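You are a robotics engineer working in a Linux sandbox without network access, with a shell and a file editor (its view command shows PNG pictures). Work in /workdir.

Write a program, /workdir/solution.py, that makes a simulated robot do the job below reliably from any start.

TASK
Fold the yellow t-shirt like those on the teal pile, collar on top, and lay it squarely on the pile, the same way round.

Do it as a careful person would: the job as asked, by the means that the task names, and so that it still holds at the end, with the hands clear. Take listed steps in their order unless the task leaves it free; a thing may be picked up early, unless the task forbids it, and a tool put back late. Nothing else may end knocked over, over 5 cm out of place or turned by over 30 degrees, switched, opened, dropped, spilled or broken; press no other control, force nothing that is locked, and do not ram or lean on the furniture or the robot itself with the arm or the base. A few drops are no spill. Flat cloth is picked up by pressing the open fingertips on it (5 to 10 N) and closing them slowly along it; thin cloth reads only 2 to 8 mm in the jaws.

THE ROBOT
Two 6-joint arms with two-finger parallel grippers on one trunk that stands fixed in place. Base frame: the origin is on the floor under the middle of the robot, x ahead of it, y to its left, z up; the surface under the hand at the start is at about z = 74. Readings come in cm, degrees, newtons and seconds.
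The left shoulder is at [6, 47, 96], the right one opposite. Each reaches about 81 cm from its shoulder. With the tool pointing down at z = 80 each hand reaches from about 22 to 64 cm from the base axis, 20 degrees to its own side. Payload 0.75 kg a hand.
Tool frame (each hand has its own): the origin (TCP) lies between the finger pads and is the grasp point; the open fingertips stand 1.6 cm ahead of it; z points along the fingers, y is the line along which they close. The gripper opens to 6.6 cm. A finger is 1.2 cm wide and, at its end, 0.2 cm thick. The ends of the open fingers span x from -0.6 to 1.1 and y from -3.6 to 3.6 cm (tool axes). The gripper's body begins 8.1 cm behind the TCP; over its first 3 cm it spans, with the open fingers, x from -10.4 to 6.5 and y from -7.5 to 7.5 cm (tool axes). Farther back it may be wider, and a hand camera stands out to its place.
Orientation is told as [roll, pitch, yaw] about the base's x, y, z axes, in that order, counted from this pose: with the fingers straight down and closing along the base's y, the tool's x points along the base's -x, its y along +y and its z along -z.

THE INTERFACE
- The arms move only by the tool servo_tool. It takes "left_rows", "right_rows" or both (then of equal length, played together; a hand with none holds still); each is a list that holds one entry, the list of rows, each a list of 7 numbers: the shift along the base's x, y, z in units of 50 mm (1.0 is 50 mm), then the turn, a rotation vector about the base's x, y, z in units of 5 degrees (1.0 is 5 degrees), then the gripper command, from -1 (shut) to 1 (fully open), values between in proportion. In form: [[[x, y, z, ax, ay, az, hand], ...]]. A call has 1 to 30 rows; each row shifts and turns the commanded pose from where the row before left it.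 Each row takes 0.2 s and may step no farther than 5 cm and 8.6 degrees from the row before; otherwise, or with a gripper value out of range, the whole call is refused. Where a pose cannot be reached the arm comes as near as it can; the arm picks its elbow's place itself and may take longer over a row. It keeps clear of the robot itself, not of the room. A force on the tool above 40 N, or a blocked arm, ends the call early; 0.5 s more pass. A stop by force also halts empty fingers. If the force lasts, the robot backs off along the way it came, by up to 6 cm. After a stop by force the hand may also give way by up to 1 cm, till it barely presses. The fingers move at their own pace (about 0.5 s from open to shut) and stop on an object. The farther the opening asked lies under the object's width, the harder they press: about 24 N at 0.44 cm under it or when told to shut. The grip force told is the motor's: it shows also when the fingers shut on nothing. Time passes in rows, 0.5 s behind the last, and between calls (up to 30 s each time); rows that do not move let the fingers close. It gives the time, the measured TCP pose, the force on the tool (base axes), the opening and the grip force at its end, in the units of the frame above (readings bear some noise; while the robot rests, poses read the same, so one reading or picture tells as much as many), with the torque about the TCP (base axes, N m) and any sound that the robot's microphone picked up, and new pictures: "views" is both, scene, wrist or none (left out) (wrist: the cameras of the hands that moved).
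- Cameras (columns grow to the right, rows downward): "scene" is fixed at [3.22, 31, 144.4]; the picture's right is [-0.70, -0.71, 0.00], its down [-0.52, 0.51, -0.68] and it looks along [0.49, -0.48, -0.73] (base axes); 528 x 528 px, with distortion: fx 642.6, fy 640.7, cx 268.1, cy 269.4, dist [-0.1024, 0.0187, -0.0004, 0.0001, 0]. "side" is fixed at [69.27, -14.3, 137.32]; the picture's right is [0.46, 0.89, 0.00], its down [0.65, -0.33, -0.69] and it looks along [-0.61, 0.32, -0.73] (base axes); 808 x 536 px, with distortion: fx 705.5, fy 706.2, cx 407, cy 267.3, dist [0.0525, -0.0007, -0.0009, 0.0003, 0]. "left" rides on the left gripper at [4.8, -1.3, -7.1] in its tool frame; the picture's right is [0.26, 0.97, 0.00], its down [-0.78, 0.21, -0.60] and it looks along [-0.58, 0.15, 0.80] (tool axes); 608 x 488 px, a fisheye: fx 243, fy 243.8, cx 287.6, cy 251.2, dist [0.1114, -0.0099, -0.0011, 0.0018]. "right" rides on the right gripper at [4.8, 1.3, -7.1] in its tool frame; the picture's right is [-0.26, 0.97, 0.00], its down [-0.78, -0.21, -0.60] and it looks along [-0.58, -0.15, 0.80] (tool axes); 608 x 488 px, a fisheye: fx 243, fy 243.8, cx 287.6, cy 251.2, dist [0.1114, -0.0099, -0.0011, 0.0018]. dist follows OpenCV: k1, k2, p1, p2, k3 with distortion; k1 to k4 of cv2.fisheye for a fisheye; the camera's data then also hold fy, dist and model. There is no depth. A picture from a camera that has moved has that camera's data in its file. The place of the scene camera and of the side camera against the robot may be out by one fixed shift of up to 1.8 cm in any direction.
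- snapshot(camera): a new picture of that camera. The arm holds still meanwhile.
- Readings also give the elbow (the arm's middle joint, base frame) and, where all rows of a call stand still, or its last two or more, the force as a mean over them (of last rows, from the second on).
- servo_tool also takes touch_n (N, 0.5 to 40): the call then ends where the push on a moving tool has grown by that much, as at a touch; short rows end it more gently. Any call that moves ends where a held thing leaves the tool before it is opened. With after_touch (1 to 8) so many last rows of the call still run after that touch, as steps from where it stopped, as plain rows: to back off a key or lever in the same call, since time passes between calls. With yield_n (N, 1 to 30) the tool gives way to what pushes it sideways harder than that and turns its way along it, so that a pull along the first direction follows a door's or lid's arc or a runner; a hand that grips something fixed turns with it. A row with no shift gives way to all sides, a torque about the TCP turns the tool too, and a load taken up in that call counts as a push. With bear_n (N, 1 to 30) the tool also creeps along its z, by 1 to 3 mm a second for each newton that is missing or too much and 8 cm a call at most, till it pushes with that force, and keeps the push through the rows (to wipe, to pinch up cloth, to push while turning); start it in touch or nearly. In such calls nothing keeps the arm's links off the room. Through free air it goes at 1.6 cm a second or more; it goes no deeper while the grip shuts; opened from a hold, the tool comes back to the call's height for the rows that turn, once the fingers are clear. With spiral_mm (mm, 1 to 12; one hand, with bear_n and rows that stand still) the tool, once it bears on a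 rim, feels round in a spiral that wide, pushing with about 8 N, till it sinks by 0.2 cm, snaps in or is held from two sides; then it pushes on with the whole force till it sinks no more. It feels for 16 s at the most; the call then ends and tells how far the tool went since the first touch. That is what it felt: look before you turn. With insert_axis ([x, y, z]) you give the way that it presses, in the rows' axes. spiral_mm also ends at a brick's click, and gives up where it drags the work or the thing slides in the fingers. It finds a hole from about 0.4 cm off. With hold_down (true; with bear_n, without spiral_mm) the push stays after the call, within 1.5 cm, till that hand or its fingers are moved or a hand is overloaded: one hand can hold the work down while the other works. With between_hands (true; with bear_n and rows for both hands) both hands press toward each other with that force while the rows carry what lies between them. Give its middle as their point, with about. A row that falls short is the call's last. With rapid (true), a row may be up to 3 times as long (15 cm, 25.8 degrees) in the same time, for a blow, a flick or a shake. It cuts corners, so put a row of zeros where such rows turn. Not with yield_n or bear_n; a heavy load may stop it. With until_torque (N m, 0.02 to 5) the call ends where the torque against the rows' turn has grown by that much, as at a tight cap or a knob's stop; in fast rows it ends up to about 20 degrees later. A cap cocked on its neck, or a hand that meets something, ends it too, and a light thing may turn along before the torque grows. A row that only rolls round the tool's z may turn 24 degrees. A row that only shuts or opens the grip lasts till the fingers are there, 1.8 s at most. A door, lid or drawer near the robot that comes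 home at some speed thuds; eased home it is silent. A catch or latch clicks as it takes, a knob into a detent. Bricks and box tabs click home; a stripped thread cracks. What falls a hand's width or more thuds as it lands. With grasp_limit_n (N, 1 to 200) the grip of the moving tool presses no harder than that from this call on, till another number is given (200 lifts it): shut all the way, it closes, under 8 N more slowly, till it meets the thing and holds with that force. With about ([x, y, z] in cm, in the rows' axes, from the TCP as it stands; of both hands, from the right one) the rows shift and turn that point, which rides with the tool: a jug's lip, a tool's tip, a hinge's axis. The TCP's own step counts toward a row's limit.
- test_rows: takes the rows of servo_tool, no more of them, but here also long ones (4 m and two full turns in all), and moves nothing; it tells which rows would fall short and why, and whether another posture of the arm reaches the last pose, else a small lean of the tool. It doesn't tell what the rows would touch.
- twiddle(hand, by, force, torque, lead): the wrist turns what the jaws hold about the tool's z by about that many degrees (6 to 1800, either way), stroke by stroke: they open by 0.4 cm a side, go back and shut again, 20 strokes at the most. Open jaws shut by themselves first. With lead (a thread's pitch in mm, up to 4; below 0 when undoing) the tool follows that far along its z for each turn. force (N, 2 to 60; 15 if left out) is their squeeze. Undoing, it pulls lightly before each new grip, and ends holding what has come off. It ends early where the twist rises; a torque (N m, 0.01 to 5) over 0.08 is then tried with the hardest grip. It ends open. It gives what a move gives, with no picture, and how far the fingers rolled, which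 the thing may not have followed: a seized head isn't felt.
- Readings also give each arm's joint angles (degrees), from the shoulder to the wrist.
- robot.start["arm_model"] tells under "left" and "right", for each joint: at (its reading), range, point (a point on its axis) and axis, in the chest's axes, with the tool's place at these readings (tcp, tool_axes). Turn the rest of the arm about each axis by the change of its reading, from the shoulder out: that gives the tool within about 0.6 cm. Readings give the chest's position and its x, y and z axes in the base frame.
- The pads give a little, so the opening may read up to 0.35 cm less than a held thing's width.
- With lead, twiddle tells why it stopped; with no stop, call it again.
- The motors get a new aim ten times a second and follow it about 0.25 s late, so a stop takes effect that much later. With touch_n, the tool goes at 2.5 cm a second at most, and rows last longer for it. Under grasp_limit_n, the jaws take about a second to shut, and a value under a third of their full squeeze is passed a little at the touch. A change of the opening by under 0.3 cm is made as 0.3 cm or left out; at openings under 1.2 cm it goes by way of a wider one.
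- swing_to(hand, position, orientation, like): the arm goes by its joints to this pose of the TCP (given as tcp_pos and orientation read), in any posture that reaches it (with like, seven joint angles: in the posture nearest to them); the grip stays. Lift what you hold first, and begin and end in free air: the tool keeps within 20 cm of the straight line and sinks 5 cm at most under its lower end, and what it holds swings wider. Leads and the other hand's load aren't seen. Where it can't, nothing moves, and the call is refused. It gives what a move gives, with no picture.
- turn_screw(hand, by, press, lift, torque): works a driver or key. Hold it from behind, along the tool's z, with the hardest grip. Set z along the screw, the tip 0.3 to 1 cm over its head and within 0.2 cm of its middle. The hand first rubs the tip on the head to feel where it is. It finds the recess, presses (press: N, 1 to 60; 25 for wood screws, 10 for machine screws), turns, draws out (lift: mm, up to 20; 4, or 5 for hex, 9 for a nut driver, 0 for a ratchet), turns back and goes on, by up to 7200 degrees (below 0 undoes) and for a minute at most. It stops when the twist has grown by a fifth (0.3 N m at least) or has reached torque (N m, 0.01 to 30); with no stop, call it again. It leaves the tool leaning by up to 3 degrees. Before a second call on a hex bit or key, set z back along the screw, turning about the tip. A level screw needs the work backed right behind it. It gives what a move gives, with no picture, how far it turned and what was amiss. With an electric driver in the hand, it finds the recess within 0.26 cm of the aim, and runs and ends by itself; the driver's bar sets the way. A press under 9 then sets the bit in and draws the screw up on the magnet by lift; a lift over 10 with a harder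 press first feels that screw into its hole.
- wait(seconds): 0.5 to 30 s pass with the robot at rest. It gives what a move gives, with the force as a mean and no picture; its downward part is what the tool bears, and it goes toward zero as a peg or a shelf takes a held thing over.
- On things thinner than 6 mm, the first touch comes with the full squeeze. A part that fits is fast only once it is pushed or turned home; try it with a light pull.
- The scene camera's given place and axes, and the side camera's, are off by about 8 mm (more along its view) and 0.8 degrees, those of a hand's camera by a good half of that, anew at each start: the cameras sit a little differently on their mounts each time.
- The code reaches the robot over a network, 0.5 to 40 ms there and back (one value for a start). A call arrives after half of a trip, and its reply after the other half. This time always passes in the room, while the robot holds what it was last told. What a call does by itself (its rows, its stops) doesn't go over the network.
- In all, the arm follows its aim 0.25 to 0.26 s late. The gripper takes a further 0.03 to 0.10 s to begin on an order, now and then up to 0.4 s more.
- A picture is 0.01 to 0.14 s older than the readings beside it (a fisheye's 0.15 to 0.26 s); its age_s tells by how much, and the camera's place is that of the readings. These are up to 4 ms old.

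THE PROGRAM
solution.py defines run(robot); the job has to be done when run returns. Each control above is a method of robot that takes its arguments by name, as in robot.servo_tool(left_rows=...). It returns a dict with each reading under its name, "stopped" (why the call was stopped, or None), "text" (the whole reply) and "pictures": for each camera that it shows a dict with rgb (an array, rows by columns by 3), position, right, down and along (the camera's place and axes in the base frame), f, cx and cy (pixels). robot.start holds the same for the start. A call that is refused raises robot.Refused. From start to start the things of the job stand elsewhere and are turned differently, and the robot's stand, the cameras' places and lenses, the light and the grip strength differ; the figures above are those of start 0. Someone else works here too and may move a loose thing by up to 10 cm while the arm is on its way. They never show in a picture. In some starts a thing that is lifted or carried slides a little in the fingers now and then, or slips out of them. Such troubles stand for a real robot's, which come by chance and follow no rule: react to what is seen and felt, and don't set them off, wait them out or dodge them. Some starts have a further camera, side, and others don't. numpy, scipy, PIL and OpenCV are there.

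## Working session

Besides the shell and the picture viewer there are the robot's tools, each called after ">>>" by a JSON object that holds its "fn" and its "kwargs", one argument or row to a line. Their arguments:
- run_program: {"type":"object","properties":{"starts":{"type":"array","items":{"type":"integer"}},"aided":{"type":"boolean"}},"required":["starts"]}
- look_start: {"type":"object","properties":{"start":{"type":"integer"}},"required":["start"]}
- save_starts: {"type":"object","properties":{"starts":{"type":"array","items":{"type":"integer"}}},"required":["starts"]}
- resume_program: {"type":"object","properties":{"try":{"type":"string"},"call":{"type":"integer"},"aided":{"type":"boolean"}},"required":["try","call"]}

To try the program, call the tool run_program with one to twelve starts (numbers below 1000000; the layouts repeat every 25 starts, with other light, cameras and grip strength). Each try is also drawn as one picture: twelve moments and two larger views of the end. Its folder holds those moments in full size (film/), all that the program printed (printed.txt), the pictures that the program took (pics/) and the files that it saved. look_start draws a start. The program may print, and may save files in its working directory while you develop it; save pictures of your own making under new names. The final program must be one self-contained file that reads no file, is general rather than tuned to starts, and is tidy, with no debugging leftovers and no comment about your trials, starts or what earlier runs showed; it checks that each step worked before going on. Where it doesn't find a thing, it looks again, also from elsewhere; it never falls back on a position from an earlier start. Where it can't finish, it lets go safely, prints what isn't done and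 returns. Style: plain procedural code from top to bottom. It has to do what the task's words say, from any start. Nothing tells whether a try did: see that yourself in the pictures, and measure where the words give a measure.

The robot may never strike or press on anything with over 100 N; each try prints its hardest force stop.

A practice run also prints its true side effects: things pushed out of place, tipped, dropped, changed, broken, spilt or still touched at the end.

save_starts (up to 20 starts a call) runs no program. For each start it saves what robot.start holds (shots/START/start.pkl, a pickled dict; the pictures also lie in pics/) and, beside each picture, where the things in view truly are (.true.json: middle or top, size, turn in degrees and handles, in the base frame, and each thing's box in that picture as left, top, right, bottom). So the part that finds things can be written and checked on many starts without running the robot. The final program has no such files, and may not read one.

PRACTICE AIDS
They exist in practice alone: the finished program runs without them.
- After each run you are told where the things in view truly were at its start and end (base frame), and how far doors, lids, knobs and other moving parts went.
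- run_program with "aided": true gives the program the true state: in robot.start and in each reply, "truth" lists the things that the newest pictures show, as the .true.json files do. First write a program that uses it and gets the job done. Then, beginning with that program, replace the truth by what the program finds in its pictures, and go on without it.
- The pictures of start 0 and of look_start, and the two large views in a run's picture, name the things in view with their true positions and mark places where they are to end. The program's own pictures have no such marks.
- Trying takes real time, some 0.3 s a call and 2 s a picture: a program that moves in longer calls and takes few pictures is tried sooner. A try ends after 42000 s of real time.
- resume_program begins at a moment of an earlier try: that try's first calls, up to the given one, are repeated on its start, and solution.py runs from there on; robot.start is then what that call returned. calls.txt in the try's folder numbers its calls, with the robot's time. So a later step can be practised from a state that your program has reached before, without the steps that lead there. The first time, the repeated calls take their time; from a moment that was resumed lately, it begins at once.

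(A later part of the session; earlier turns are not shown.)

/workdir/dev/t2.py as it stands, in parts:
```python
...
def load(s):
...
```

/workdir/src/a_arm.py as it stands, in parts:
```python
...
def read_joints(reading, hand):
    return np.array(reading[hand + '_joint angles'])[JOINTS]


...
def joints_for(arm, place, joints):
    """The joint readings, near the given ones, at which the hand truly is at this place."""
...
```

```bash
cd /workdir && cat -n src/d_pile.py
```

```text
     1	
     2	
     3	# ---------------------------------------------------------------- the folded shirt
     4	
     5	WAITING = np.array([53.5, 3.0, 50.0])       # the frame in which the folded shirt waits for the pile
     6	MEETING = np.array([39.2, -23.0, 29.0])     # and one for the pile, at which both hands can draw the shirt onto it
     7	
     8	
     9	def locate_packet(rig, views, level, guess):
    10	    """The box of the folded yellow shirt, which lies on a level and is turned about as a guessed box is."""
    11	    patch = patch_of(rig, views, 'yellow', level + PACKET_EDGE)
    12	    if patch is None:
    13	        return None
    14	    points, grain = edge_points(rig, views, 'yellow', level + PACKET_EDGE)
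    15	    angle = guess['frame'][2] + (cv2.minAreaRect(patch.astype(np.float32))[2] - guess['frame'][2] + 45) % 90 - 45
    16	    fits = [fit_box(points, grain, rectangle, [*patch.mean(axis=0), start], guess['size'])
    17	            for start in (guess['frame'][2], angle)]
    18	    return min(fits, key=lambda fit: fit['miss'])
    19	
    20	
    21	def look_at_packet(rig, guess):
    22	    """The box of the folded shirt on the table, as both hands see it."""
    23	    x, y = guess['frame'][:2]
    24	    for height in (97, 104, 104):
    25	        rest(rig)
    26	        views = [view for ahead, heading in ((-8, 0), (4, -25)) for view in look_from(rig, {
    27	            hand: np.array([np.clip(x + ahead, 30, 58), y + side * 13, height, side * heading, 0, 0, FULL_OPENING])
    28	            for hand, side in SIDE.items()})]
    29	        packet = locate_packet(rig, views, TABLE, guess)
    30	        if packet and np.linalg.norm(packet['frame'][:2] - [x, y]) < 8:
    31	            return packet
    32	        x, y = packet['frame'][:2] if packet else (44, 0)
    33	    raise RuntimeError('the folded shirt was not found')
    34	
    35	
    36	def press_and_draw(rig, paths):
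    37	    """Press shut fingers on the cloth and draw it along over the table."""
    38	    move(rig, {hand: [changed(path[0], z=CLEAR)] for hand, path in paths.items()})
    39	    press_down(rig, {hand: path[0] for hand, path in paths.items()}, 4)
    40	    settle(rig, paths)
    41	    follow(rig, {hand: [changed(place, z=rig[hand]['place'][2]) for place in path[1:]] for hand, path in paths.items()},
    42	           2.0, bear_n=4, insert_axis=[0, 0, -1])
    43	    settle(rig, paths)
    44	    lift_hands(rig)
    45	
    46	
    47	def turn_round(rig, packet):
    48	    """Turn and shift the folded shirt to its waiting place, with a hand pressed on either side of its middle."""
    49	    for _ in range(3):
    50	        frames = np.linspace(packet['frame'], WAITING, 20)
    51	        middle = frames[:, 2].mean()
    52	        spot = 8.2 * direction(np.clip(82 - middle, -33, 33))
    53	        poses = {'left': [-35, 0, 0], 'right': [35, 10, 10]}
    54	        press_and_draw(rig, {hand: [np.r_[to_table(frame, side * spot), CLOTH + 0.6, poses[hand], 0]
    55	                                    + [0, 0, 0, frame[2] - middle, 0, 0, 0] for frame in frames]
    56	                             for hand, side in SIDE.items()})
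    57	        packet = look_at_packet(rig, {**packet, 'frame': WAITING})
    58	        if is_near(packet['frame'], WAITING, 4, 15):
    59	            return packet
    60	    raise RuntimeError('the folded shirt could not be turned round')
    61	
    62	
    63	def is_near(frame, goal, distance, angle):
    64	    return np.hypot(np.linalg.norm(frame[:2] - goal[:2]) / distance, (frame[2] - goal[2]) / angle) < 1
    65	
    66	
    67	# ---------------------------------------------------------------- sliding the pile
    68	
    69	GYRATION = 8.2                 # mean distance of the pile's underside from its middle
    70	STAND = 19.0                   # the robot's stand ends here
    71	RIGHTMOST = -62.0              # the pile's middle is pushed no farther to the right
    72	
    73	
    74	def arc_frames(start, way, length, angle, shares):
    75	    """The pile's frames at shares of an arc on which it turns by an angle, pushed square to one of its sides."""
    76	    chord = length * shares * np.sinc(shares * angle / 360) * direction(start[2] + way + shares * angle / 2)
    77	    return start + np.array([*chord, shares * angle]).T
    78	
    79	
    80	def arc_towards(start, goal):
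    81	    """The way, length and angle of the arc that ends nearest to a frame."""
    82	    angle, offset = goal[2] - start[2], goal[:2] - start[:2]
    83	    way = 90 * round((bearing(offset) - start[2] - angle / 2) / 90)
    84	    return (way + 90) % 360 - 90, offset @ direction(start[2] + way + angle / 2) / np.sinc(angle / 360) + 0.01, angle
    85	
    86	
    87	def make_stroke(start, arc, size):
    88	    """The path of the two open fingers that push the pile along an arc. Its strain is 1 at the end of the side."""
    89	    way, length, angle = arc
    90	    depth, width = size[::-1] / 2 if way % 180 else size / 2 + [1.5 * (way == 180), 0]
    91	    offset = -GYRATION ** 2 * np.radians(angle) / length
    92	    frames = arc_frames(start, *arc, np.linspace(0, 1, int(length / 2 + abs(angle) / 6) + 2))
    93	    headings = frames[:, 2] + way
    94	    aside = np.clip(offset, 4.7 - width, width - 4.7)
    95	    tips = frames[:, :2] + (aside * direction(headings + 90) - (depth - 0.1) * direction(headings)).T
    96	    return {'frames': frames, 'tips': np.r_[[tips[0] - 3 * direction(headings[0])], tips],
    97	            'headings': np.r_[headings[0], headings], 'length': length + abs(angle) / 6,
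    98	            'strain': abs(offset) / (width - 2.5)}
    99	
   100	
   101	def stroke_cost(rig, stroke, size, obstacle):
   102	    """How long and how doubtful a stroke is: strained, near the stand or an obstacle, far out or hard to reach."""
   103	    frames, tips = stroke['frames'], stroke['tips']
   104	    nearest = frames[:, 0] - np.abs(direction(frames[:, 2])).T @ size / 2
   105	    margins = [nearest.min() - min(STAND + 1, nearest[0] - 1.5), tips[:, 0].min() - STAND - 8.3,
   106	               frames[:, 1].min() - min(RIGHTMOST, frames[0, 1] - 2), 5 * (1 - stroke['strain']),
   107	               57 - np.linalg.norm(tips - rig['right']['points'][1, :2], axis=1).max()]
   108	    if obstacle:
   109	        rim = np.r_[rectangle(size), (rectangle(size) + np.roll(rectangle(size), 1, axis=0)) / 2]
   110	        fingers = [tips + side * 3.5 * direction(stroke['headings'] + 90).T for side in (1, -1)]
   111	        points = np.concatenate(fingers + [to_table(frame, rim) for frame in frames])
   112	        margins.append(beyond(rectangle(obstacle['size']), to_frame(obstacle['frame'], points)).min() - 1)
   113	    doubt = np.interp(margins, [-100, 0, 2], [10000, 12, 0]).sum()
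   114	    return 25 + stroke['length'] + 15 * stroke['strain'] ** 2 + doubt
   115	
   116	
   117	def next_stroke(rig, pile, goal, leeway, obstacle):
   118	    """The first stroke of the best way found, in up to three strokes, to bring the pile within a leeway of a goal."""
   119	    chance, ways = np.random.default_rng(0), []
   120	    for detours in [0] * 100 + [1, 2, 2] * 6000:
   121	        arcs = [(90 * chance.integers(-1, 3), length, min(7 * length, 70) * chance.uniform(-1, 1))
   122	                for length in chance.triangular(1.5, 3, 30, detours)]
   123	        frames = [pile['frame']]
   124	        for arc in arcs:
   125	            frames.append(arc_frames(frames[-1], *arc, 1))
   126	        arcs.append(arc_towards(frames[-1], goal + chance.normal(0, 0.3, 3) * leeway))
   127	        miss = np.linalg.norm((arc_frames(frames[-1], *arcs[-1], 1) - goal) / leeway)
   128	        if miss < 0.8:
   129	            strokes = [make_stroke(frame, arc, pile['size']) for frame, arc in zip(frames, arcs)]
   130	            cost = sum(stroke_cost(rig, stroke, pile['size'], obstacle) for stroke in strokes)
   131	            ways.append((cost + 100 * miss ** 2, strokes[0]))
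   132	    return min(ways, key=lambda way: way[0])[1]
   133	
   134	
   135	def come_down_beside(rig, place, heading):
   136	    """Lower the right hand by feel beside the pile, farther back if it meets anything. Gives where it got down."""
   137	    for back in (0, 2.5, 5):
   138	        low = place - np.r_[back * direction(heading), np.zeros(5)]
   139	        move(rig, {'right': [changed(low, z=CLEAR + 2), changed(low, z=PILE_TOP + 2)]})
   140	        if follow(rig, {'right': [low]}, 2, touch_n=14) or fingertips(rig, 'right')[2] < TABLE + 2:
   141	            return low
   142	        lift_hands(rig)
   143	    raise RuntimeError('the fingers found no room beside the pile')
   144	
   145	
   146	def push_along(rig, stroke, pile):
   147	    """Push the pile by its lowest shirt with the right hand, back first where the wrist would not turn so far.
   148	
   149	    Before the first touch it makes sure that the pile lies as seen, and notes that as its home.
   150	    """
   151	    twists = stroke['headings'] - bearing((stroke['tips'] - rig['right']['points'][1, :2]).T)
   152	    about = 180 * np.sign(twists[0]) if np.abs(twists).max() > 155 else 0
   153	    path = [np.array([*tip, TABLE + 1.1, heading - about, -20 if about else 20, 0, FULL_OPENING])
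   154	            for tip, heading in zip(stroke['tips'], stroke['headings'])]
   155	    after = path[-1] - np.r_[2 * direction(stroke['headings'][-1]), np.zeros(5)]
   156	    if 'home' not in pile:
   157	        views = look_from(rig, {'right': changed(path[0], z=CLEAR + 2)})
   158	        if not lies_as_seen(rig, views, 'teal', to_table(pile['frame'], rectangle(pile['size'] - 1)), PILE_EDGE, 2.6):
   159	            return
   160	        pile['home'] = pile['frame']
   161	    path[0] = come_down_beside(rig, path[0], stroke['headings'][0])
   162	    follow(rig, {'right': [*path, path[-1], after, changed(after, z=CLEAR + 2)]}, 2.0)
   163	    pile['frame'] = stroke['frames'][-1]
   164	
   165	
   166	def look_at_load(rig, guess):
   167	    """The box of the folded shirt on the pile."""
   168	    for aside in (0, -12, 12):
   169	        load = locate_packet(rig, look_over(rig, guess['frame'][:2] + [0, aside]), PILE_TOP, guess)
   170	        if load:
   171	            return load
   172	    raise RuntimeError('the folded shirt was not seen on the pile')
   173	
   174	
   175	def look_at_pile(rig, pile):
   176	    """Bring the pile's frame up to date; once the yellow shirt covers the pile, by way of that."""
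   177	    if 'load' in pile:
   178	        frame = look_at_load(rig, pile)['frame'] - [0, 0, pile['load'][2]]
   179	        pile['frame'] = np.r_[to_table(frame, -pile['load'][:2]), frame[2]]
   180	    else:
   181	        frame = locate_pile(rig, pile['frame'][:2])['frame']
   182	        pile['frame'] = np.r_[frame[:2], pile['frame'][2] + (frame[2] - pile['frame'][2] + 90) % 180 - 90]
   183	
   184	
   185	def slide_pile(rig, pile, goal, leeway, obstacle=None):
   186	    """Push the pile, with a look after each stroke, until it is within a leeway (cm, degrees) of a goal."""
   187	    for count in range(9):
   188	        if is_near(pile['frame'], goal, *np.multiply(leeway, 1 + 0.1 * count)):
   189	            return
   190	        push_along(rig, next_stroke(rig, pile, goal, np.r_[leeway[0], leeway], obstacle), pile)
   191	        look_at_pile(rig, pile)
   192	    raise RuntimeError('the pile could not be slid to its place')
   193	
   194	
   195	# ---------------------------------------------------------------- onto the pile
   196	
   197	TOLERANCE = 2.5                # on a neatly folded shirt's size and edges
   198	# The fold's way onto the pile: how far it is short of its place, and how high over the pile.
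   199	CLIMB = ((27.5, 1.5), (23.5, 5), (16.5, 6), (9, 6))
   200	LANDING = ((3, 4.2), (0, 3.4), (0, 1.8))
   201	
   202	
   203	def fold_corner_grips(packet, pile):
   204	    """The grips at both ends of the fold, on the table or on the pile."""
   205	    frame, grips, inset = packet['frame'], {}, 2.4
   206	    for hand, side in SIDE.items():
   207	        point = to_table(frame, (packet['size'] / 2 - inset) * [-1, side])
   208	        edges = [(frame[2] + 180, inset), (frame[2] + side * 90, inset), (frame[2] + side * 135, 1.3 * inset)]
   209	        on_pile = beyond(rectangle(pile['size']), to_frame(pile['frame'], point[None]))[0] < 1
   210	        grips[hand] = make_grip(point, edges, frame[2] - 90 - side * 45, 15 * (side > 0), 4.6, -1,
   211	                                (PILE_TOP if on_pile else TABLE) + 0.7)
   212	    return grips
   213	
   214	
   215	def draw_fold(rig, packet, pile, grips, stations):
   216	    """Draw the held fold through stations over the pile. Gives whether both hands still hold it.
   217	
   218	    The cloth trails the hands a little, and the more so the thinner their grip.
   219	    """
   220	    frame, paths = pile['frame'] + [0, 0, 0.05 * (pile['frame'][2] - packet['frame'][2])], {}
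   221	    for hand, side in SIDE.items():
   222	        lag = np.interp(rig['now'][hand + '_opening'], [0.16, 0.22, 0.35], [2.8, 1.8, 1.2])
   223	        held = to_frame(packet['frame'], grips[hand]['point']) + [-lag, side * 0.5]
   224	        pose = grips[hand]['heading'] + frame[2] - packet['frame'][2], grips[hand]['lean'], 0
   225	        paths[hand] = [np.array([*to_table(frame, held + [ahead, 0]), PILE_TOP + up, *pose, 0])
   226	                       for ahead, up in stations]
   227	    follow(rig, paths, 1.4)
   228	    return all(holding(rig, hand) for hand in HANDS)
   229	
   230	
   231	def follow_pile(rig, pile):
   232	    """Bring the pile's place up to date from its near end, which the hands see below them while they hold the fold."""
   233	    rig['now'] = rig['robot'].wait(seconds=0.5)
   234	    points, grain = edge_points(rig, [take_view(rig, hand) for hand in HANDS], 'teal', PILE_EDGE)
   235	    outline, angle = collar_shape(pile['size'] - 1), pile['frame'][2]
   236	
   237	    def misses(middle):
   238	        return beyond(outline, to_frame(np.r_[middle, angle], points)) / grain
   239	
   240	    if len(points) > 100:
   241	        pile['frame'] = np.r_[robust_fit(misses, pile['frame'][:2], 3), angle]
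   242	
   243	
   244	def draw_onto_pile(rig, packet, pile):
   245	    """Take the folded shirt by the ends of its fold and draw it up onto the pile, anew if it slips. Gives its box."""
   246	    for _ in range(4):
   247	        grips = fold_corner_grips(packet, pile)
   248	        distance = np.linalg.norm(packet['frame'][:2] - pile['frame'][:2])
   249	        climb = [station for station in CLIMB if station[0] < distance + 3.5]
   250	        rest(rig)
   251	        if take_hold(rig, grips, to_table(packet['frame'], rectangle(packet['size']))):
   252	            if climb and draw_fold(rig, packet, pile, grips, climb):
   253	                follow_pile(rig, pile)
   254	            if all(holding(rig, hand) for hand in HANDS) and draw_fold(rig, packet, pile, grips, LANDING):
   255	                let_go(rig, {hand: 2 * direction(pile['frame'][2] + side * 125) for hand, side in SIDE.items()})
   256	                return look_at_load(rig, {**packet, 'frame': pile['frame']})
   257	            lay_down(rig)
   258	        packet = look_at_packet(rig, packet)
   259	    raise RuntimeError('the folded shirt could not be drawn onto the pile')
   260	
   261	
   262	def report(load, pile):
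   263	    """Say how the folded shirt lies on the pile, and whether that is neat."""
   264	    corners = to_frame(pile['frame'], to_table(load['frame'], rectangle(load['size'])))
   265	    edges = np.abs(np.r_[corners.max(axis=0), -corners.min(axis=0)] - np.tile(pile['size'] / 2, 2)).max()
   266	    sizes = np.abs(load['size'] - pile['size']).max()
   267	    print('The shirt is folded to {:.1f} x {:.1f} cm and lies on the pile,'.format(*load['size']),
   268	          f'turned by {pile["load"][2]:.0f} degrees, its edges within {edges:.1f} cm of the pile\'s.')
   269	    if max(edges, sizes) > TOLERANCE:
   270	        print(f'Not done: its size and edges are not all within {TOLERANCE} cm of those of the pile.')
   271	
   272	
   273	# ---------------------------------------------------------------- the job
   274	
   275	def fold_onto_pile(rig, pile):
   276	    shirt, views = survey(rig)
   277	    patch = patch_of(rig, views, 'teal', PILE_EDGE)
   278	    pile.update(locate_pile(rig, REST['right'][:2] if patch is None else patch.mean(axis=0)))
   279	    fold_sides(rig, shirt, pile)
   280	    fold_in_half(rig, shirt)
   281	    guess = {'frame': np.r_[to_table(shirt['frame'], [9, 0]), shirt['frame'][2] + 180], 'size': pile['size']}
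   282	    packet = look_at_packet(rig, guess)
   283	    if np.abs(packet['size'] - pile['size']).max() > 2 * TOLERANCE:
   284	        raise RuntimeError('the shirt did not come to the size of those on the pile')
   285	    packet = turn_round(rig, packet)
   286	    look_at_pile(rig, pile)
   287	    slide_pile(rig, pile, MEETING, (2.8, 13), packet)
   288	    load = draw_onto_pile(rig, packet, pile)
   289	    pile['load'] = np.r_[to_frame(pile['frame'], load['frame'][:2]), load['frame'][2] - pile['frame'][2]]
   290	    report(load, pile)
   291	
   292	
   293	def put_pile_back(rig, pile):
   294	    """Slide the pile home, stopping just short of the robot's stand, and take the hands away."""
   295	    if 'home' in pile:
   296	        nearest = pile['home'][0] - np.abs(direction(pile['home'][2])) @ pile['size'] / 2
   297	        slide_pile(rig, pile, pile['home'] + [np.clip(STAND + 1 - nearest, 0, 1.5), 0, 0], (1.9, 10))
   298	    rest(rig)
   299	
   300	
   301	def run(robot):
   302	    rig = {'robot': robot, 'now': robot.start, **{hand: make_arm(robot.start, hand) for hand in HANDS}}
   303	    pile = {}
   304	    for step, aim in ((fold_onto_pile, 'folding the shirt onto the pile'), (put_pile_back, 'putting the pile back')):
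   305	        try:
   306	            step(rig, pile)
   307	        except (RuntimeError, ValueError, robot.Refused) as trouble:
   308	            print(f'Not done: {aim}, since {trouble}.')
   309	            lay_down(rig)
   310	            follow(rig, {hand: [changed(rig[hand]['place'], z=REST[hand][2]), REST[hand]] for hand in HANDS}, 3)
```

```bash
cd /workdir && cat dev/build.sh dev/hooks.py dev/e17.py dev/rep.sh dev/stages.py; ls runs | tail -15; ls runs/036_start131 runs/036_start135
```

```text
#!/bin/sh
# build.sh overlay.py : dev build;  build.sh : final build
cd /workdir; cat src/[a-z]_*.py > solution.py
[ -n "$1" ] && cat dev/hooks.py "$1" >> solution.py
python3 -c "import ast;ast.parse(open('/workdir/solution.py').read())" && wc -l solution.py


# ======== DEV HOOKS ========
import os, time, pickle, glob, sys
np.set_printoptions(precision=2, suppress=True, linewidth=200)
T0 = time.time(); CALLS = [0]
def variant(): return int(os.getcwd().split('start')[-1].split('_')[0])
def log(*a):
    with open('log.txt', 'a') as f: print(*a, file=f)
class Spy:
    def __init__(s, robot): s.r = robot; s.start = robot.start; s.Refused = robot.Refused; s.truth = robot.start.get('truth')
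    def __getattr__(s, n):
        f = getattr(s.r, n)
        def g(**k):
            CALLS[0] += 1; r = f(**k)
            if r.get('pictures') and r.get('truth'): s.truth = r['truth']
            return r
        return g
_play = play; _follow = follow
def tell(rig, hands, o=''):
    r = rig['now']
    for h in hands:
        pl = rig[h]['place']
        log(f"#{CALLS[0]} t={r['time']:.1f} real={time.time()-T0:.0f} {h[0]} {np.round(pl,1)} d={np.round(fingertips(rig,h)-pl[:3],1)} F={r[h+'_ft_force']} o={r[h+'_opening']} g={r[h+'_grip_force']} {o}")
def play(rig, rows, **o):
    n = _play(rig, rows, **o); r = rig['now']
    if o: tell(rig, rows, 'bear')
    odd = [l for l in r['text'].split('\n') if not l.startswith(('time', 'left_', 'right_', 'chest', 'truth')) and 'allow a turn' not in l]
    if odd or r['stopped']: log('   TEXT', CALLS[0], n, r['stopped'], ' / '.join(odd)[:260])
    return n
def follow(rig, paths, pace, **o):
    n = _follow(rig, paths, pace, **o); tell(rig, paths); return n
def save(rig, name, **extra):
    pickle.dump(dict(rig={k: v for k, v in rig.items() if k != 'robot'}, call=CALLS[0], **extra), open(name + '.pkl', 'wb')); log('SAVED', name, 'call', CALLS[0])
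def restore(robot, folder, name):
    d = pickle.load(open(f'/workdir/runs/{folder}/{name}.pkl', 'rb')); rig = d['rig']; rig['robot'] = Spy(robot); CALLS[0] = d['call']; return rig, d
def watch(rig, tag=''):
    r = rig['robot'].snapshot(camera='scene')
    for t in r.get('truth') or []:
        if 'yellow' in t['name']: log('  truth', tag, CALLS[0], {k: v for k, v in t.items() if k not in ('box', 'name', 'corners')})
    log('  teal', [(t['centre'][:2], (t['yaw'] + 180) % 180 - 90) for t in r.get('truth') or [] if 'teal' in t['name']])
def top_view(rig, views, name, z=CLOTH, xr=(12, 75), yr=(-62, 42), s=10, polys=()):
    xs = xr[1] - (np.arange(int((xr[1]-xr[0])*s))+.5)/s; ys = yr[1] - (np.arange(int((yr[1]-yr[0])*s))+.5)/s
    G = np.stack(np.meshgrid(xs, ys, [z], indexing='ij'), -1)[:, :, 0]; acc = np.zeros(G.shape); W = np.zeros(G.shape[:2]) + 1e-30
    for v in views:
        px = pixels_of(rig, v, G); o = camera_pose(rig, v)[0]; d = np.linalg.norm(G - o, axis=2)
        ok = cv2.erode(cv2.morphologyEx((v['yellow'] | v['wood'] | v['teal']).astype(np.uint8), cv2.MORPH_CLOSE, np.ones((7, 7), np.uint8)), np.ones((5, 5), np.uint8))
        w = (cv2.remap(ok, px, None, cv2.INTER_NEAREST) + 1e-9) * ((o[2]-z) / d / d * 20) ** 12
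        acc += w[..., None] * cv2.remap(np.ascontiguousarray(v['picture']['rgb']), px, None, cv2.INTER_CUBIC); W += w
    im = np.ascontiguousarray((acc / W[..., None]).clip(0, 255).astype(np.uint8)[..., ::-1])
    for x in range(int(np.ceil(xr[0]/10))*10, int(xr[1])+1, 10):
        for y in range(int(np.ceil(yr[0]/10))*10, int(yr[1])+1, 10): cv2.drawMarker(im, (int((yr[1]-y)*s), int((xr[1]-x)*s)), (255, 0, 0), 0, 7)
        cv2.putText(im, str(x), (2, int((xr[1]-x)*s)), 0, .45, (255, 0, 0), 1)
    for y in range(int(np.ceil(yr[0]/10))*10, int(yr[1])+1, 10): cv2.putText(im, str(y), (int((yr[1]-y)*s), 12), 0, .45, (255, 0, 0), 1)
    for P in polys: cv2.polylines(im, [np.round(np.c_[(yr[1]-P[:, 1])*s, (xr[1]-P[:, 0])*s]).astype(np.int32)], True, (0, 0, 255), 1)
    cv2.imwrite(name + '.png', im); return im
import json
def runno(): return int(os.getcwd().split('/')[-1].split('_')[0])
def true_pile():
    for cam in ('scene', 'right', 'side'):
        try: t = json.load(open(f'/workdir/shots/{variant() % 25}/pics/000_{cam}.true.json'))['things']
        except FileNotFoundError: continue
        for a in t:
            if 'teal' in a['name'] and a['centre'][2] > 76: return np.array([*a['centre'][:2], (a['yaw'] + 180) % 180 - 90])
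COUNT = {}
def nth(name):
    COUNT[name] = COUNT.get(name, 0) + 1; return f'{name}{COUNT[name]}'
_relocate = relocate; _pinch = pinch; _locate_packet = locate_packet; _locate_pile = locate_pile; _slide = slide_shirt
_locate_shirt = locate_shirt; _lies = lies_as_seen; _push = push_along; _survey = survey; _run = run
def locate_shirt(*a):
    r = _locate_shirt(*a); log('fit miss', round(r['miss'], 1), 'length', round(r['half'][6, 0], 1)); return r
def lies_as_seen(rig, views, colour, outline, height, leeway):
    points, grain = edge_points(rig, views, colour, height); near = grain < 0.22
    ok = _lies(rig, views, colour, outline, height, leeway); log('LIES', colour, ok, near.sum(), np.percentile(np.abs(beyond(outline, points[near])), [50, 60, 80]) if near.any() else ''); return ok
_edge = edge_near
def edge_near(rig, views, point, outward, height):
    e = _edge(rig, views, point, outward, height); log('  edge', views[0]['hand'][0], round(bearing(outward)), round((e - point) @ outward, 1)); return e
def push_along(rig, stroke, pile):
    log('STROKE', stroke['frames'][0], stroke['frames'][-1], round(stroke['strain'], 2), stroke['tips'][0], round(stroke['headings'][0])); _push(rig, stroke, pile)
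def relocate(rig, shirt):
    views = _relocate(rig, shirt); name = nth('top%d_' % len(shirt['folds']))
    top_view(rig, views, name, xr=(14, 70), yr=(-20, 18) if len(shirt['folds']) == 2 else (-34, 34), s=12, z=CLOTH + .2 * len(shirt['folds']), polys=[shirt['outline']])
    log('FIT', name, shirt['frame'], shirt['folds']); save(rig, name, shirt=shirt, views=views, pile=dict(PILE)); return views
def pinch(rig, places, points):
    _pinch(rig, places, points); log('HELD', {h: (rig['now'][h + '_opening'], np.round(points[h], 1).tolist()) for h in places})
def peek(rig, tag, hands=()):
    for cam in ('side', 'scene', *hands):
        try: im = rig['robot'].snapshot(camera=cam)['pictures'][cam]['rgb']
        except rig['robot'].Refused: continue
        cv2.imwrite(f'peek_{tag}_{cam}.jpg', np.ascontiguousarray(im[..., ::-1]))
_let_go = let_go
def let_go(rig, pushes):
    if 'home' in PILEREF.get('p', {}): watch(rig, 'held')
    _let_go(rig, pushes)
PILEREF = {}
_fop = fold_onto_pile
def fold_onto_pile(rig, pile):
    PILEREF['p'] = pile; _fop(rig, pile)
def slide_shirt(rig, shirt, goal):
    log('SLIDE', shirt['frame'], goal); _slide(rig, shirt, goal)
PILE = {}
def locate_pile(rig, spot):
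    p = _locate_pile(rig, spot); PILE.update(p); log('PILE', p, 'true', true_pile()); watch(rig); return p
def locate_packet(rig, views, level, guess):
    p = _locate_packet(rig, views, level, guess); name = nth('packet' if level == TABLE else 'end')
    if p is None: log('PACKET none'); return p
    c = np.round(p['frame'][:2]); first = name == 'end1'
    log('PACKET', name, p, *(['rel', to_frame(PILE['frame'], p['frame'][:2]), round(p['frame'][2] - PILE['frame'][2], 1)] if first else []))
    top_view(rig, views, name, xr=(c[0] - 18, c[0] + 18), yr=(c[1] - 18, c[1] + 18), s=12, z=level + PACKET_EDGE, polys=[to_table(PILE['frame'], rectangle([22.9, 18.9]))] if first else [to_table(p['frame'], rectangle(p['size']))])
    save(rig, name, views=views, packet=p, pile=dict(PILE), shirt=SHIRT); watch(rig, name); return p
SHIRT = {}
def survey(rig):
    shirt, views = _survey(rig); SHIRT.update(shirt); log('calib', shirt['frame']); return SHIRT, views
V = {}
def run(robot):
    import builtins
    globals().update(V.get(variant(), {}))
    globals()['print'] = lambda *a, **k: builtins.print(*a, **k) if k else (builtins.print(*a), log('TROUBLE', *a))
    _run(Spy(robot))
_follow_pile = follow_pile
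def follow_pile(rig, pile):
    old = pile['frame'].copy(); _follow_pile(rig, pile); PILE.update(frame=pile['frame']); log('FOLLOW', to_frame(old, pile['frame'][:2])); watch(rig, 'high')

#!/bin/bash
# rep.sh run starts... : short log + montages /tmp/strips.png /tmp/packets.png
cd /workdir; r=$1; shift
for s in "$@"; do echo "== $s $(grep -E '^HELD' runs/${r}_start$s/log.txt | sed -E "s/, \[[^]]*\]\)//g; s/HELD |'|\(|eft|ight|: //g" | tr '\n' ' ')"; grep -E "TROUBLE Not|PACKET (packet1|end1)|stopped in|out of reach|leant" runs/${r}_start$s/log.txt | sed -E "s/array|np.float64|'|[{}()]//g; s/(miss: [0-9]\.[0-9]{2})[0-9]*/\1/; s/ +/ /g" | cut -c1-150 | uniq | head -9; done
python3 - "$r" "$@" <<'PY'
import sys, cv2, numpy as np, glob
r=sys.argv[1]; S=sys.argv[2:]; n=len(S); w=min(1600//n,330)
def row(name,h):
    out=[]
    for s in S:
        f=sorted(glob.glob(f'runs/{r}_start{s}/{name}'))
        im=cv2.imread(f[0 if 'top2' in name else -1]) if f else None
        im=np.zeros((h,w,3),np.uint8) if im is None else cv2.resize(im[24:630,24:432] if 'top2' in name else im[18:-18,18:-18],(w,h),interpolation=cv2.INTER_AREA)
        cv2.putText(im,s,(3,h-6),0,.6,(0,0,255),2); out.append(im)
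    return np.hstack(out)
cv2.imwrite('/tmp/rep.png',np.vstack([row('top2_*.png',int(w*606/408)),row('packet*.png',w),row('end*.png',w)]))
PY
import sys, cv2, numpy as np, glob, pickle
r=sys.argv[1]; S=sys.argv[2:]; cols=[]; w=min(1760//len(S),300)
for s in S:
    out=[]; d=f'runs/{r}_start{s}/'
    P=sorted(glob.glob(d+'packet*.pkl')); E=sorted(glob.glob(d+'end*.pkl'))
    for f in [P[0] if P else None, P[-1] if P else None, E[0] if E else None]:
        if f is None: out.append(np.zeros((w,w,3),np.uint8)); continue
        fr=pickle.load(open(f,'rb'))['packet']['frame']; c=np.round(fr[:2]); im=cv2.imread(f[:-3]+'png')
        cen=(216-(fr[1]-c[1])*12,216-(fr[0]-c[0])*12)
        M=cv2.getRotationMatrix2D(cen,-fr[2],w/(27*12)); M[:,2]+=np.array([w/2,w/2])-cen
        o=cv2.warpAffine(im,M,(w,w),flags=cv2.INTER_CUBIC); cv2.line(o,(w//2,0),(w//2,w//3),(255,0,0),1); cv2.putText(o,s,(3,w-6),0,.5,(0,0,255),2); out.append(o)
    cols.append(np.vstack(out))
cv2.imwrite('/tmp/m.png',np.hstack(cols))
033_start106
034_start106
035_start23
036_start112
036_start115
036_start118
036_start120
036_start122
036_start131
036_start133
036_start134
036_start135
036_start141
036_start144
036_start429
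runs/036_start131:
calls.txt
film.png
log.txt
printed.txt
solution.py
top0_1.pkl
top0_1.png
top0_2.pkl
top0_2.png
top1_1.pkl
top1_1.png
top1_2.pkl
top1_2.png
top1_3.pkl
top1_3.png
top1_4.pkl
top1_4.png
top1_5.pkl
top1_5.png
top2_1.pkl
top2_1.png

runs/036_start135:
calls.txt
end1.pkl
end1.png
end2.pkl
end2.png
end3.pkl
end3.png
film.png
log.txt
packet1.pkl
packet1.png
packet2.pkl
packet2.png
printed.txt
solution.py
top0_1.pkl
top0_1.png
top0_2.pkl
top0_2.png
top0_3.pkl
top0_3.png
top1_1.pkl
top1_1.png
top1_2.pkl
top1_2.png
top2_1.pkl
top2_1.png
```

```bash
cd /workdir && grep -E "SLIDE|FIT|TROUBLE|calib" runs/036_start131/log.txt | cut -c1-170; for s in 112 115 118 120 122 133 134 135 141 144 429; do echo "== $s"; grep -E "SLIDE|FIT top2" runs/036_start$s/log.txt | cut -c1-110; done
```

```text
calib [20.11  6.28  1.03]
FIT top0_1 [20.24  6.22  1.17] {}
SLIDE [20.24  6.22  1.17] [23.8   6.29  1.17]
FIT top0_2 [24.21  6.15  1.5 ] {}
FIT top1_1 [24.46  4.84  3.01] {-1: array([9.64, 8.71, 8.65])}
SLIDE [24.46  4.84  3.01] [23.5 -4.3  0. ]
FIT top1_2 [22.93 -6.86 17.25] {-1: array([9.72, 8.9 , 8.23])}
SLIDE [22.93 -6.86 17.25] [27.43 -5.46 17.25]
FIT top1_3 [24.58 -6.43 16.87] {-1: array([10.19,  8.84,  8.1 ])}
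SLIDE [24.58 -6.43 16.87] [27.41 -5.57 16.87]
FIT top1_4 [24.82 -6.32 16.69] {-1: array([9.92, 9.02, 7.89])}
SLIDE [24.82 -6.32 16.69] [27.37 -5.55 16.69]
FIT top1_5 [25.14 -5.9  15.74] {-1: array([10.2 ,  8.84,  7.8 ])}
FIT top2_1 [24.87 -5.36 16.32] {-1: array([10.2 ,  8.95,  7.48]), 1: array([7.58, 8.98, 8.33])}
TROUBLE Not done: folding the shirt onto the pile, since the cloth could not be picked up.
== 112
SLIDE [21.15  7.12  3.53] [22.65  4.3   0.  ]
SLIDE [22.06  3.21  1.7 ] [23.8   3.27  1.7 ]
SLIDE [23.75  2.39  3.26] [23.5 -4.3  0. ]
FIT top2_1 [23.28 -2.37 -2.54] {-1: array([10.09,  9.65,  8.52]), 1: array([8.5 , 9.3 , 9.27])}
== 115
SLIDE [19.69 -1.84  2.34] [20.92 -4.3   0.  ]
SLIDE [20.59 -5.09  1.02] [23.8  -5.04  1.02]
SLIDE [23.31 -2.24 -2.21] [23.5  4.3  0. ]
FIT top2_1 [23.64  4.47 -0.41] {1: array([11.36,  8.58,  8.24]), -1: array([ 9.06, 10.45,  9.13])}
== 118
SLIDE [22.29 11.39 -6.97] [24.36  4.3  -2.97]
SLIDE [23.98  2.66 -0.51] [23.5 -4.3  0. ]
FIT top2_1 [23.09 -2.79 -0.91] {-1: array([10.74,  9.66,  8.8 ]), 1: array([9.38, 9.14, 7.82])}
== 120
SLIDE [20.17  4.48 -0.3 ] [23.8   4.46 -0.3 ]
SLIDE [23.92  2.86  1.92] [23.5 -4.3  0. ]
FIT top2_1 [22.76 -3.16 -0.86] {-1: array([10.16,  9.53,  8.76]), 1: array([9.39, 9.27, 8.47])}
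== 122
SLIDE [20.07  6.34 -5.45] [24.2   5.95 -5.45]
SLIDE [24.54  4.46 -3.14] [23.5 -4.3  0. ]
FIT top2_1 [23.02 -3.76  1.7 ] {-1: array([9.84, 9.55, 9.01]), 1: array([10.13,  9.06,  8.03])}
== 133
SLIDE [19.54  6.03  5.81] [20.67  4.3   1.81]
SLIDE [20.41  3.84  2.68] [23.8   4.    2.68]
SLIDE [23.97  2.59  4.85] [23.75 -4.3   0.85]
FIT top2_1 [23.41 -3.66  1.29] {-1: array([9.61, 9.27, 9.19]), 1: array([9.34, 9.54, 8.41])}
== 134
SLIDE [20.27  5.25 -6.99] [24.64  4.71 -6.99]
SLIDE [24.8   3.56 -5.04] [23.5  -4.3  -1.04]
FIT top2_1 [22.48 -3.4   0.44] {-1: array([9.86, 9.52, 9.11]), 1: array([9.52, 8.78, 7.71])}
== 135
SLIDE [19.07 -1.54  0.62] [20.42 -4.76  0.  ]
SLIDE [19.98 -5.56  1.7 ] [23.8  -5.45  1.7 ]
SLIDE [23.65 -4.09  0.19] [23.5  4.3  0. ]
FIT top2_1 [23.03  3.03  0.86] {1: array([9.31, 9.41, 8.65]), -1: array([8.03, 9.51, 8.56])}
== 141
SLIDE [23.13  4.46  1.02] [23.5 -4.3  0. ]
FIT top2_1 [22.95 -3.5   0.27] {-1: array([8.43, 9.46, 8.74]), 1: array([10.19,  9.26,  8.67])}
== 144
SLIDE [20.47 11.27  6.6 ] [23.5  4.3  2.6]
SLIDE [23.98  2.96  5.55] [23.95 -4.3   1.55]
FIT top2_1 [23.17 -2.41 -1.2 ] {-1: array([8.64, 9.16, 9.17]), 1: array([9.96, 9.77, 9.15])}
== 429
SLIDE [19.3   6.55 -0.3 ] [23.8   6.53 -0.3 ]
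SLIDE [24.1   5.3   0.71] [23.5 -4.3  0. ]
FIT top2_1 [23.11 -2.81 -1.74] {-1: array([10.09,  9.87,  9.66]), 1: array([10.28,  9.48,  9.04])}
```

```bash
cd /workdir && grep -n -B3 -A3 "other arm" runs/036_start115/log.txt runs/036_start135/log.txt runs/036_start429/log.txt | cut -c1-260; grep -n -B6 -A4 "stopped in" runs/036_start135/log.txt | cut -c1-260
```

```text
runs/036_start115/log.txt-285-#193 t=269.3 real=1908 r [53.  -9.9 74.9  4.8  8.   0.   4.6] d=[0.3 0.5 0.2] F=[-4.9, -4.7, 7.5] o=4.6 g=0.1 bear
runs/036_start115/log.txt-286-#194 t=271.2 real=1970 l [ 40.5   1.3  74.9 -85.2  15.    0.    4.6] d=[ 2.3 -0.8  0.1] F=[-6.7, 4.5, 9.0] o=0.35 g=33.1 bear
runs/036_start115/log.txt-287-#194 t=271.2 real=1970 r [53.  -9.9 74.9  4.8  8.   0.   4.6] d=[0.7 2.4 0.3] F=[-7.8, -9.9, 8.2] o=0.75 g=5.0 bear
runs/036_start115/log.txt:288:   TEXT 195 2 None left hand out of reach, approached as far as the arm can: row 2 (row 2: the arm would meet the other arm; short by 1.6 cm and 0.0 degrees)
runs/036_start115/log.txt-289-#195 t=272.6 real=2012 l [ 42.9   1.3  75.8 -85.2  15.    0.    0. ] d=[0. 0. 0.] F=[-2.7, 1.8, -2.0] o=0.35 g=33.3 
runs/036_start115/log.txt-290-#195 t=272.6 real=2012 r [52.2 -7.7 76.3  4.8  8.   0.   0. ] d=[0. 0. 0.] F=[6.2, 5.3, -2.0] o=0.37 g=33.8 
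runs/036_start115/log.txt-291-HELD {'left': (0.35, [43.0, 1.1]), 'right': (0.37, [53.2, -7.3])}
--
runs/036_start135/log.txt-321-#202 t=291.4 real=1927 l [ 40.4   0.7  74.9 -85.1  15.    0.    4.6] d=[ 2.1 -0.8  0.1] F=[-7.0, 5.8, 8.9] o=0.5 g=7.0 bear
runs/036_start135/log.txt-322-#202 t=291.4 real=1927 r [ 53.3 -10.   74.9   4.9   8.    0.    4.6] d=[0.8 2.2 0.2] F=[-8.4, -10.1, 8.2] o=0.53 g=5.5 bear
runs/036_start135/log.txt-323-   TEXT 202 7 None stops so far: 1, the hardest at 40 N
runs/036_start135/log.txt:324:   TEXT 203 2 None left hand out of reach, approached as far as the arm can: row 2 (row 2: the arm would meet the other arm; short by 1.1 cm and 0.0 degrees) / stops so far: 1, the hardest at 40 N
runs/036_start135/log.txt-325-#203 t=292.4 real=1958 l [ 42.9   0.7  76.4 -85.1  15.    0.    0. ] d=[0. 0. 0.] F=[-3.2, 3.2, -1.2] o=0.48 g=6.8 
runs/036_start135/log.txt-326-#203 t=292.4 real=1958 r [52.4 -7.8 76.   4.9  8.   0.   0. ] d=[0. 0. 0.] F=[7.4, 5.6, -1.5] o=0.48 g=4.6 
runs/036_start135/log.txt-327-HELD {'left': (0.48, [42.9, 0.6]), 'right': (0.48, [53.4, -7.4])}
--
runs/036_start429/log.txt-253-#171 t=239.1 real=1630 r [54.2 -9.9 74.9  8.4 10.   0.   4.6] d=[0.5 0.3 0.3] F=[-0.8, -1.0, 6.2] o=4.58 g=0.1 bear
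runs/036_start429/log.txt-254-#172 t=241.0 real=1688 l [ 40.4   0.6  74.9 -81.6  15.    0.    4.6] d=[ 2.2 -0.8  0.2] F=[-7.0, 5.0, 9.2] o=0.38 g=33.0 bear
runs/036_start429/log.txt-255-#172 t=241.0 real=1688 r [54.2 -9.9 74.9  8.4 10.   0.   4.6] d=[0.5 2.5 0.3] F=[-6.9, -8.3, 8.0] o=0.7 g=3.6 bear
runs/036_start429/log.txt:256:   TEXT 173 2 None left hand out of reach, approached as far as the arm can: row 2 (row 2: the arm would meet the other arm; short by 1.9 cm and 1.0 degrees)
runs/036_start429/log.txt-257-#173 t=242.4 real=1728 l [ 42.8   0.7  76.1 -81.6  15.    0.    0. ] d=[0. 0. 0.] F=[-1.6, 1.5, -1.1] o=0.38 g=33.2 
runs/036_start429/log.txt-258-#173 t=242.4 real=1728 r [53.5 -7.7 76.4  8.4 10.   0.   0. ] d=[0. 0. 0.] F=[9.0, 6.4, -3.1] o=0.41 g=32.4 
runs/036_start429/log.txt-259-HELD {'left': (0.38, [43.0, 0.6]), 'right': (0.41, [54.2, -7.4])}
237-STROKE [ 29.67 -40.23   3.11] [ 33.15 -61.67  15.34] 0.08 [ 28.35 -28.06] -87
238-#156 t=200.6 real=1686 r [ 28.3 -28.1  89.  -86.9  20.    0.    6.6] d=[ 0.   0.1 -0.1] F=[-2.4, -4.8, -0.2] o=6.59 g=0.1 
239-LIES teal True 76 [0.7  0.76 0.83]
240-#158 t=202.0 real=1688 r [ 28.3 -28.1  80.2 -86.9  20.    0.    6.6] d=[-0.1 -0.1 -0. ] F=[1.3, 0.8, 2.4] o=6.59 g=0.0 
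241-#159 t=204.6 real=1690 r [ 28.3 -28.1  80.2 -86.9  20.    0.    6.6] d=[ 0.  -0.1 -5.2] F=[1.7, 1.5, 1.8] o=6.59 g=0.0 bear
242-#159 t=204.6 real=1690 r [ 28.3 -28.1  75.1 -86.9  20.    0.    6.6] d=[ 0.  -0.1 -0.1] F=[1.7, 1.5, 1.8] o=6.59 g=0.0 
243:   TEXT 160 17 stopped in row 17 (right hand): the force on the tool passed its limit at 40 N (the readings are from after the stop); the commanded pose is now the measured one stops so far: 1, the hardest at 40 N / stopped in row 17 (right hand): the forc
244-#160 t=208.4 real=1697 r [ 30.2 -50.4  75.6 -74.7  20.    0.    6.6] d=[0. 0. 0.] F=[-2.0, -0.3, 0.9] o=6.59 g=0.0 
245-   TEXT 161 3 None stops so far: 1, the hardest at 40 N
246-#161 t=209.6 real=1698 r [ 30.2 -50.4  87.  -74.7  20.    0.    6.6] d=[-0.9 -0.1 -0.5] F=[0.5, -0.3, -3.0] o=6.59 g=0.2 
247-   TEXT 162 1 None stops so far: 1, the hardest at 40 N
```

```bash
cd /workdir && cat dev/common.py; cat dev/t23.py; cat > /tmp/j.py <<'E'
import pickle,numpy as np,glob
exec(''.join(open(f).read() for f in sorted(glob.glob('/workdir/src/*.py'))))
np.set_printoptions(precision=1,suppress=True,linewidth=200)
d=pickle.load(open('/workdir/runs/036_start135/packet2.pkl','rb')); rig=d['rig']; arm=rig['right']
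print(arm['range'].T, arm['flaws'], arm['points'])
j=read_joints(rig['now'],'right')
for pl in ([28.3,-28.1,75.1,-87,20,0,6.6],[28.6,-40,75.1,-81,20,0,6.6],[29.4,-46,75.1,-78,20,0,6.6],[30.7,-52,75.1,-74.7,20,0,6.6],[30.2,-50.4,75.1,-74.7,20,0,6.6],[30.2,-50.4,80,-74.7,20,0,6.6],[30.2,-50.4,89,-74.7,20,0,6.6]):
    j=joints_for(arm,np.array(pl,float),j); print(pl,j)
E
python3 /tmp/j.py; sed -n 155,165p runs/036_start135/calls.txt | cut -c1-300
```

```text
import json
def runno(): return int(os.getcwd().split('/')[-1].split('_')[0])
def true_pile():
    for cam in ('scene', 'right', 'side'):
        try: t = json.load(open(f'/workdir/shots/{variant() % 25}/pics/000_{cam}.true.json'))['things']
        except FileNotFoundError: continue
        for a in t:
            if 'teal' in a['name'] and a['centre'][2] > 76: return np.array([*a['centre'][:2], (a['yaw'] + 180) % 180 - 90])
def pinch(rig, grips, slide, force=7, peek=False):
    move(rig, {h: [changed(p, z=p[2] + 6), changed(p, z=p[2] + 2.0)] for h, p in grips.items()})
    move(rig, {h: [changed(p, z=p[2] + 0.2)] for h, p in grips.items()}, pace=1.0)
    press = dict(bear_n=force, insert_axis=[0, 0, -1])
    play(rig, {h: np.array([[0] * 6 + [grip_command(p[6])]] * 5) for h, p in grips.items()}, **press)
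    if peek:
        for h in grips: rig['robot'].snapshot(camera=h)
    n = 6
    play(rig, {h: np.array([[*slide[h] / n / 5, 0, 0, 0, 0, grip_command(o)] for o in np.linspace(p[6], 0, n + 1)[1:]] + [[0] * 6 + [-1]]) for h, p in grips.items()}, **press)
    for h, p in grips.items():
        rig[h]['place'] = changed(np.r_[fingertips(rig, h), p[3:]], opening=0)
    move(rig, {h: [changed(rig[h]['place'], z=rig[h]['place'][2] + 3.5)] for h in grips}, pace=1.8)
    for h in grips: rig[h]['place'][:3] = fingertips(rig, h)
    if peek:
        for h in grips: rig['robot'].snapshot(camera=h)
    return min(rig['now'][h + '_opening'] for h in grips) > 0.06
def both(rig, tag=''):
    for cam in ('scene', 'side'):
        try: r = rig['robot'].snapshot(camera=cam)
        except rig['robot'].Refused: continue
        if cam == 'scene':
          for t in r.get('truth') or []:
            if 'yellow' in t['name']: log('  truth', tag, CALLS[0], t['centre'], t['top_z'], t['own_corners'], t['neck'])
          teal = [(t['centre'][:2], t['yaw'] + 90) for t in r.get('truth') or [] if 'teal' in t['name']]
          if teal: log('  teal', teal)
def dubins_right(a0, h0, a1, h1, r0, r1, step=1.0):
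    c0 = a0 + r0 * direction(h0 - 90); c1 = a1 + r1 * direction(h1 - 90); D = np.linalg.norm(c1 - c0)
    hm = bearing(c1 - c0) + np.degrees(np.arcsin((r1 - r0) / D))
    out = [(c0 + r0 * direction(h + 90), h) for h in np.linspace(h0, hm, int(abs(h0 - hm) / 6) + 2)]
    p, q = out[-1][0], c1 + r1 * direction(hm + 90)
    out += [(p + (q - p) * k, hm) for k in np.linspace(0, 1, int(np.linalg.norm(q - p) / 2) + 2)[1:]]
    out += [(c1 + r1 * direction(h + 90), h) for h in np.linspace(hm, h1, int(abs(h1 - hm) / 6) + 2)[1:]]
    return out
BOX = np.array([[1, 1], [1, -1], [-1, -1], [-1, 1]]) * [11.45, 9.45]
HAND = {1: 'left', -1: 'right'}
def clear(rig, z=88):
    low = {h: [changed(rig[h]['place'], z=z)] for h in HANDS if rig[h]['place'][2] < z - 3}
    if low: move(rig, low)
def survey(rig):
    clear(rig)
    return look_from(rig, {'left': np.array([29, 15, 97, 0, -3, 0, 6.6]), 'right': np.array([51, -11, 97, 10, 8, 0, 6.6])}) + look_from(rig, {'left': np.array([51, 11, 97, -10, 8, 0, 6.6]), 'right': np.array([29, -15, 97, 0, -3, 0, 6.6])})
def relocate(rig, shirt, views, name=None):
    shirt['frame'], shirt['folds'], miss = locate_shirt(rig, views, shirt['half'], shirt['frame'], shirt['folds'])
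    log('FIT', name, shirt['frame'], shirt['folds'], round(miss, 1))
    if name: top_view(rig, views, name, xr=(14, 68), yr=(-20, 20) if len(shirt['folds']) == 2 else (-20, 34), s=12, polys=[to_table(shirt['frame'], folded_outline(shirt['half'], shirt['folds']))])
def begin(robot):
    rig = {'robot': Spy(robot), 'now': robot.start, **{h: make_arm(robot.start, h) for h in HANDS}}
    views = []
    for spot in SURVEY:
        views += look_from(rig, mirrored(*spot))
    frame = rough_shirt_frame(patch_of(rig, views, 'yellow', CLOTH))
    frame, half, miss = calibrate(rig, views, frame)
    log('calib', frame, half[6] / HALF_SHIRT[6], miss)
    shirt = {'frame': frame, 'half': half, 'folds': {}}
    save(rig, 'calib', shirt=shirt, views=views)
    return rig, shirt
def slide_shirt(rig, shirt, goal):
    frame = shirt['frame']; s = 1 if to_table(goal, [20, 0])[1] > to_table(frame, [20, 0])[1] else -1
    v = 5.5 if s in shirt['folds'] else 10
    spots = {HAND[-s]: (np.array([9, s * v]), s * 85), HAND[s]: (np.array([39, s * v]), -s * 25)}
    starts = {}
    for h, (spot, heading) in spots.items():
        a, b = to_table(frame, spot), to_table(goal, spot)
        lean = max(lean_to_reach(rig, h, [*p, CLOTH, heading, 0, 0, 0])[4] for p in (a, b))
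        starts[h] = np.array([*a, CLOTH, heading, lean, 0, 0])
    clear(rig)
    move(rig, {h: [changed(p, z=88), changed(p, z=77)] for h, p in starts.items()})
    move(rig, {h: [changed(p, z=CLOTH + 0.3)] for h, p in starts.items()}, pace=1.2)
    press = dict(bear_n=4, insert_axis=[0, 0, -1])
    play(rig, {h: np.array([[0] * 6 + [-1]] * 3) for h in starts}, **press)
    way = {h: to_table(goal, spots[h][0]) - fingertips(rig, h)[:2] for h in starts}
    n = int(max(np.linalg.norm(w) for w in way.values()) / 1.2) + 2
    play(rig, {h: np.array([[*(w * (1 + 0.6 / np.linalg.norm(w))) / n / 5, 0, 0, 0, 0, -1]] * n) for h, w in way.items()}, **press)
    for h in starts: log('slid', h, fingertips(rig, h)[:2] - to_table(goal, spots[h][0])); rig[h]['place'][:3] = fingertips(rig, h)
    move(rig, {h: [changed(rig[h]['place'], z=86)] for h in starts})
    shirt['frame'] = np.array(goal, float)
exec(open('/workdir/solution.py').read())
L=pickle.load(open('dev/layouts.pkl','rb')); rig=pickle.load(open('runs/022_start1/pile.pkl','rb'))['rig']
size=np.array([22.9,18.9]); pk={'frame':WAITING,'size':np.array([21.5,19.5])}
MEETING[0]=float(sys.argv[1])
for s in map(int,sys.argv[2:]):
  for seed in range(4):
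    rng=np.random.default_rng(seed)
    f,p=L[s]; pile={'frame':p+rng.normal(0,1,3)*[.4,.4,1.5],'size':size}; S=[]; lee=(2.8,13)
    while not is_near(pile['frame'],MEETING,*np.multiply(lee,1+.1*len(S))) and len(S)<9:
        S.append(next_stroke(rig,pile,MEETING,np.r_[lee[0],lee],pk)); pile['frame']=S[-1]['frames'][-1]+rng.normal(0,1,3)*[.7,.7,2.5]
    print(s,p.round(),' + '.join(f"{k['frames'][-1].round()} s{k['strain']:.1f} f{(stroke_cost(rig,k,size,pk)-25-k['length']-15*k['strain']**2):.0f}" for k in S).replace('f-0','').replace('f0','').replace('.]',']').replace('. ',' '))
[[-175. -104.    2. -175. -105. -175.]
 [ 175.   70.  178.  175.  126.  175.]] [-0.  -0.5  0.1  0.6 -0.2  0.1 -0.4 -1.1  1.4 -0.1 -1.2  1.5 -0.   0.4 -0.3] [[  6.  -47.   91.2]
 [  6.  -47.   96. ]
 [ 16.2 -41.2 124.2]
 [ 33.4 -31.3 121.3]
 [ 41.9 -26.4 119.8]
 [ 41.8 -26.5 109.3]]
[28.3, -28.1, 75.1, -87, 20, 0, 6.6] [ 50.5  26.  121.  -17.9  49.9 149.5]
[28.6, -40, 75.1, -81, 20, 0, 6.6] [ 34.   17.6 139.4 -32.1  36.7 141.7]
[29.4, -46, 75.1, -78, 20, 0, 6.6] [ 20.9  15.4 144.4 -42.6  31.  136.2]
[30.7, -52, 75.1, -74.7, 20, 0, 6.6] [  5.6  14.9 145.4 -52.9  26.  128.1]
[30.2, -50.4, 75.1, -74.7, 20, 0, 6.6] [  9.8  14.7 146.  -51.2  26.8 130.7]
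[30.2, -50.4, 80, -74.7, 20, 0, 6.6] [  9.8   2.7 145.1 -36.1  36.2 113.2]
[30.2, -50.4, 89, -74.7, 20, 0, 6.6] [  9.8 -13.9 138.3 -24.2  56.5  96.7]
155 196.1 s snapshot
156 200.6 s servo_tool
157 200.6 s snapshot
158 202.0 s servo_tool
159 204.6 s servo_tool
160 208.4 s servo_tool
161 209.6 s servo_tool
162 210.3 s servo_tool
163 213.2 s servo_tool
164 213.3 s snapshot
165 216.0 s servo_tool
```

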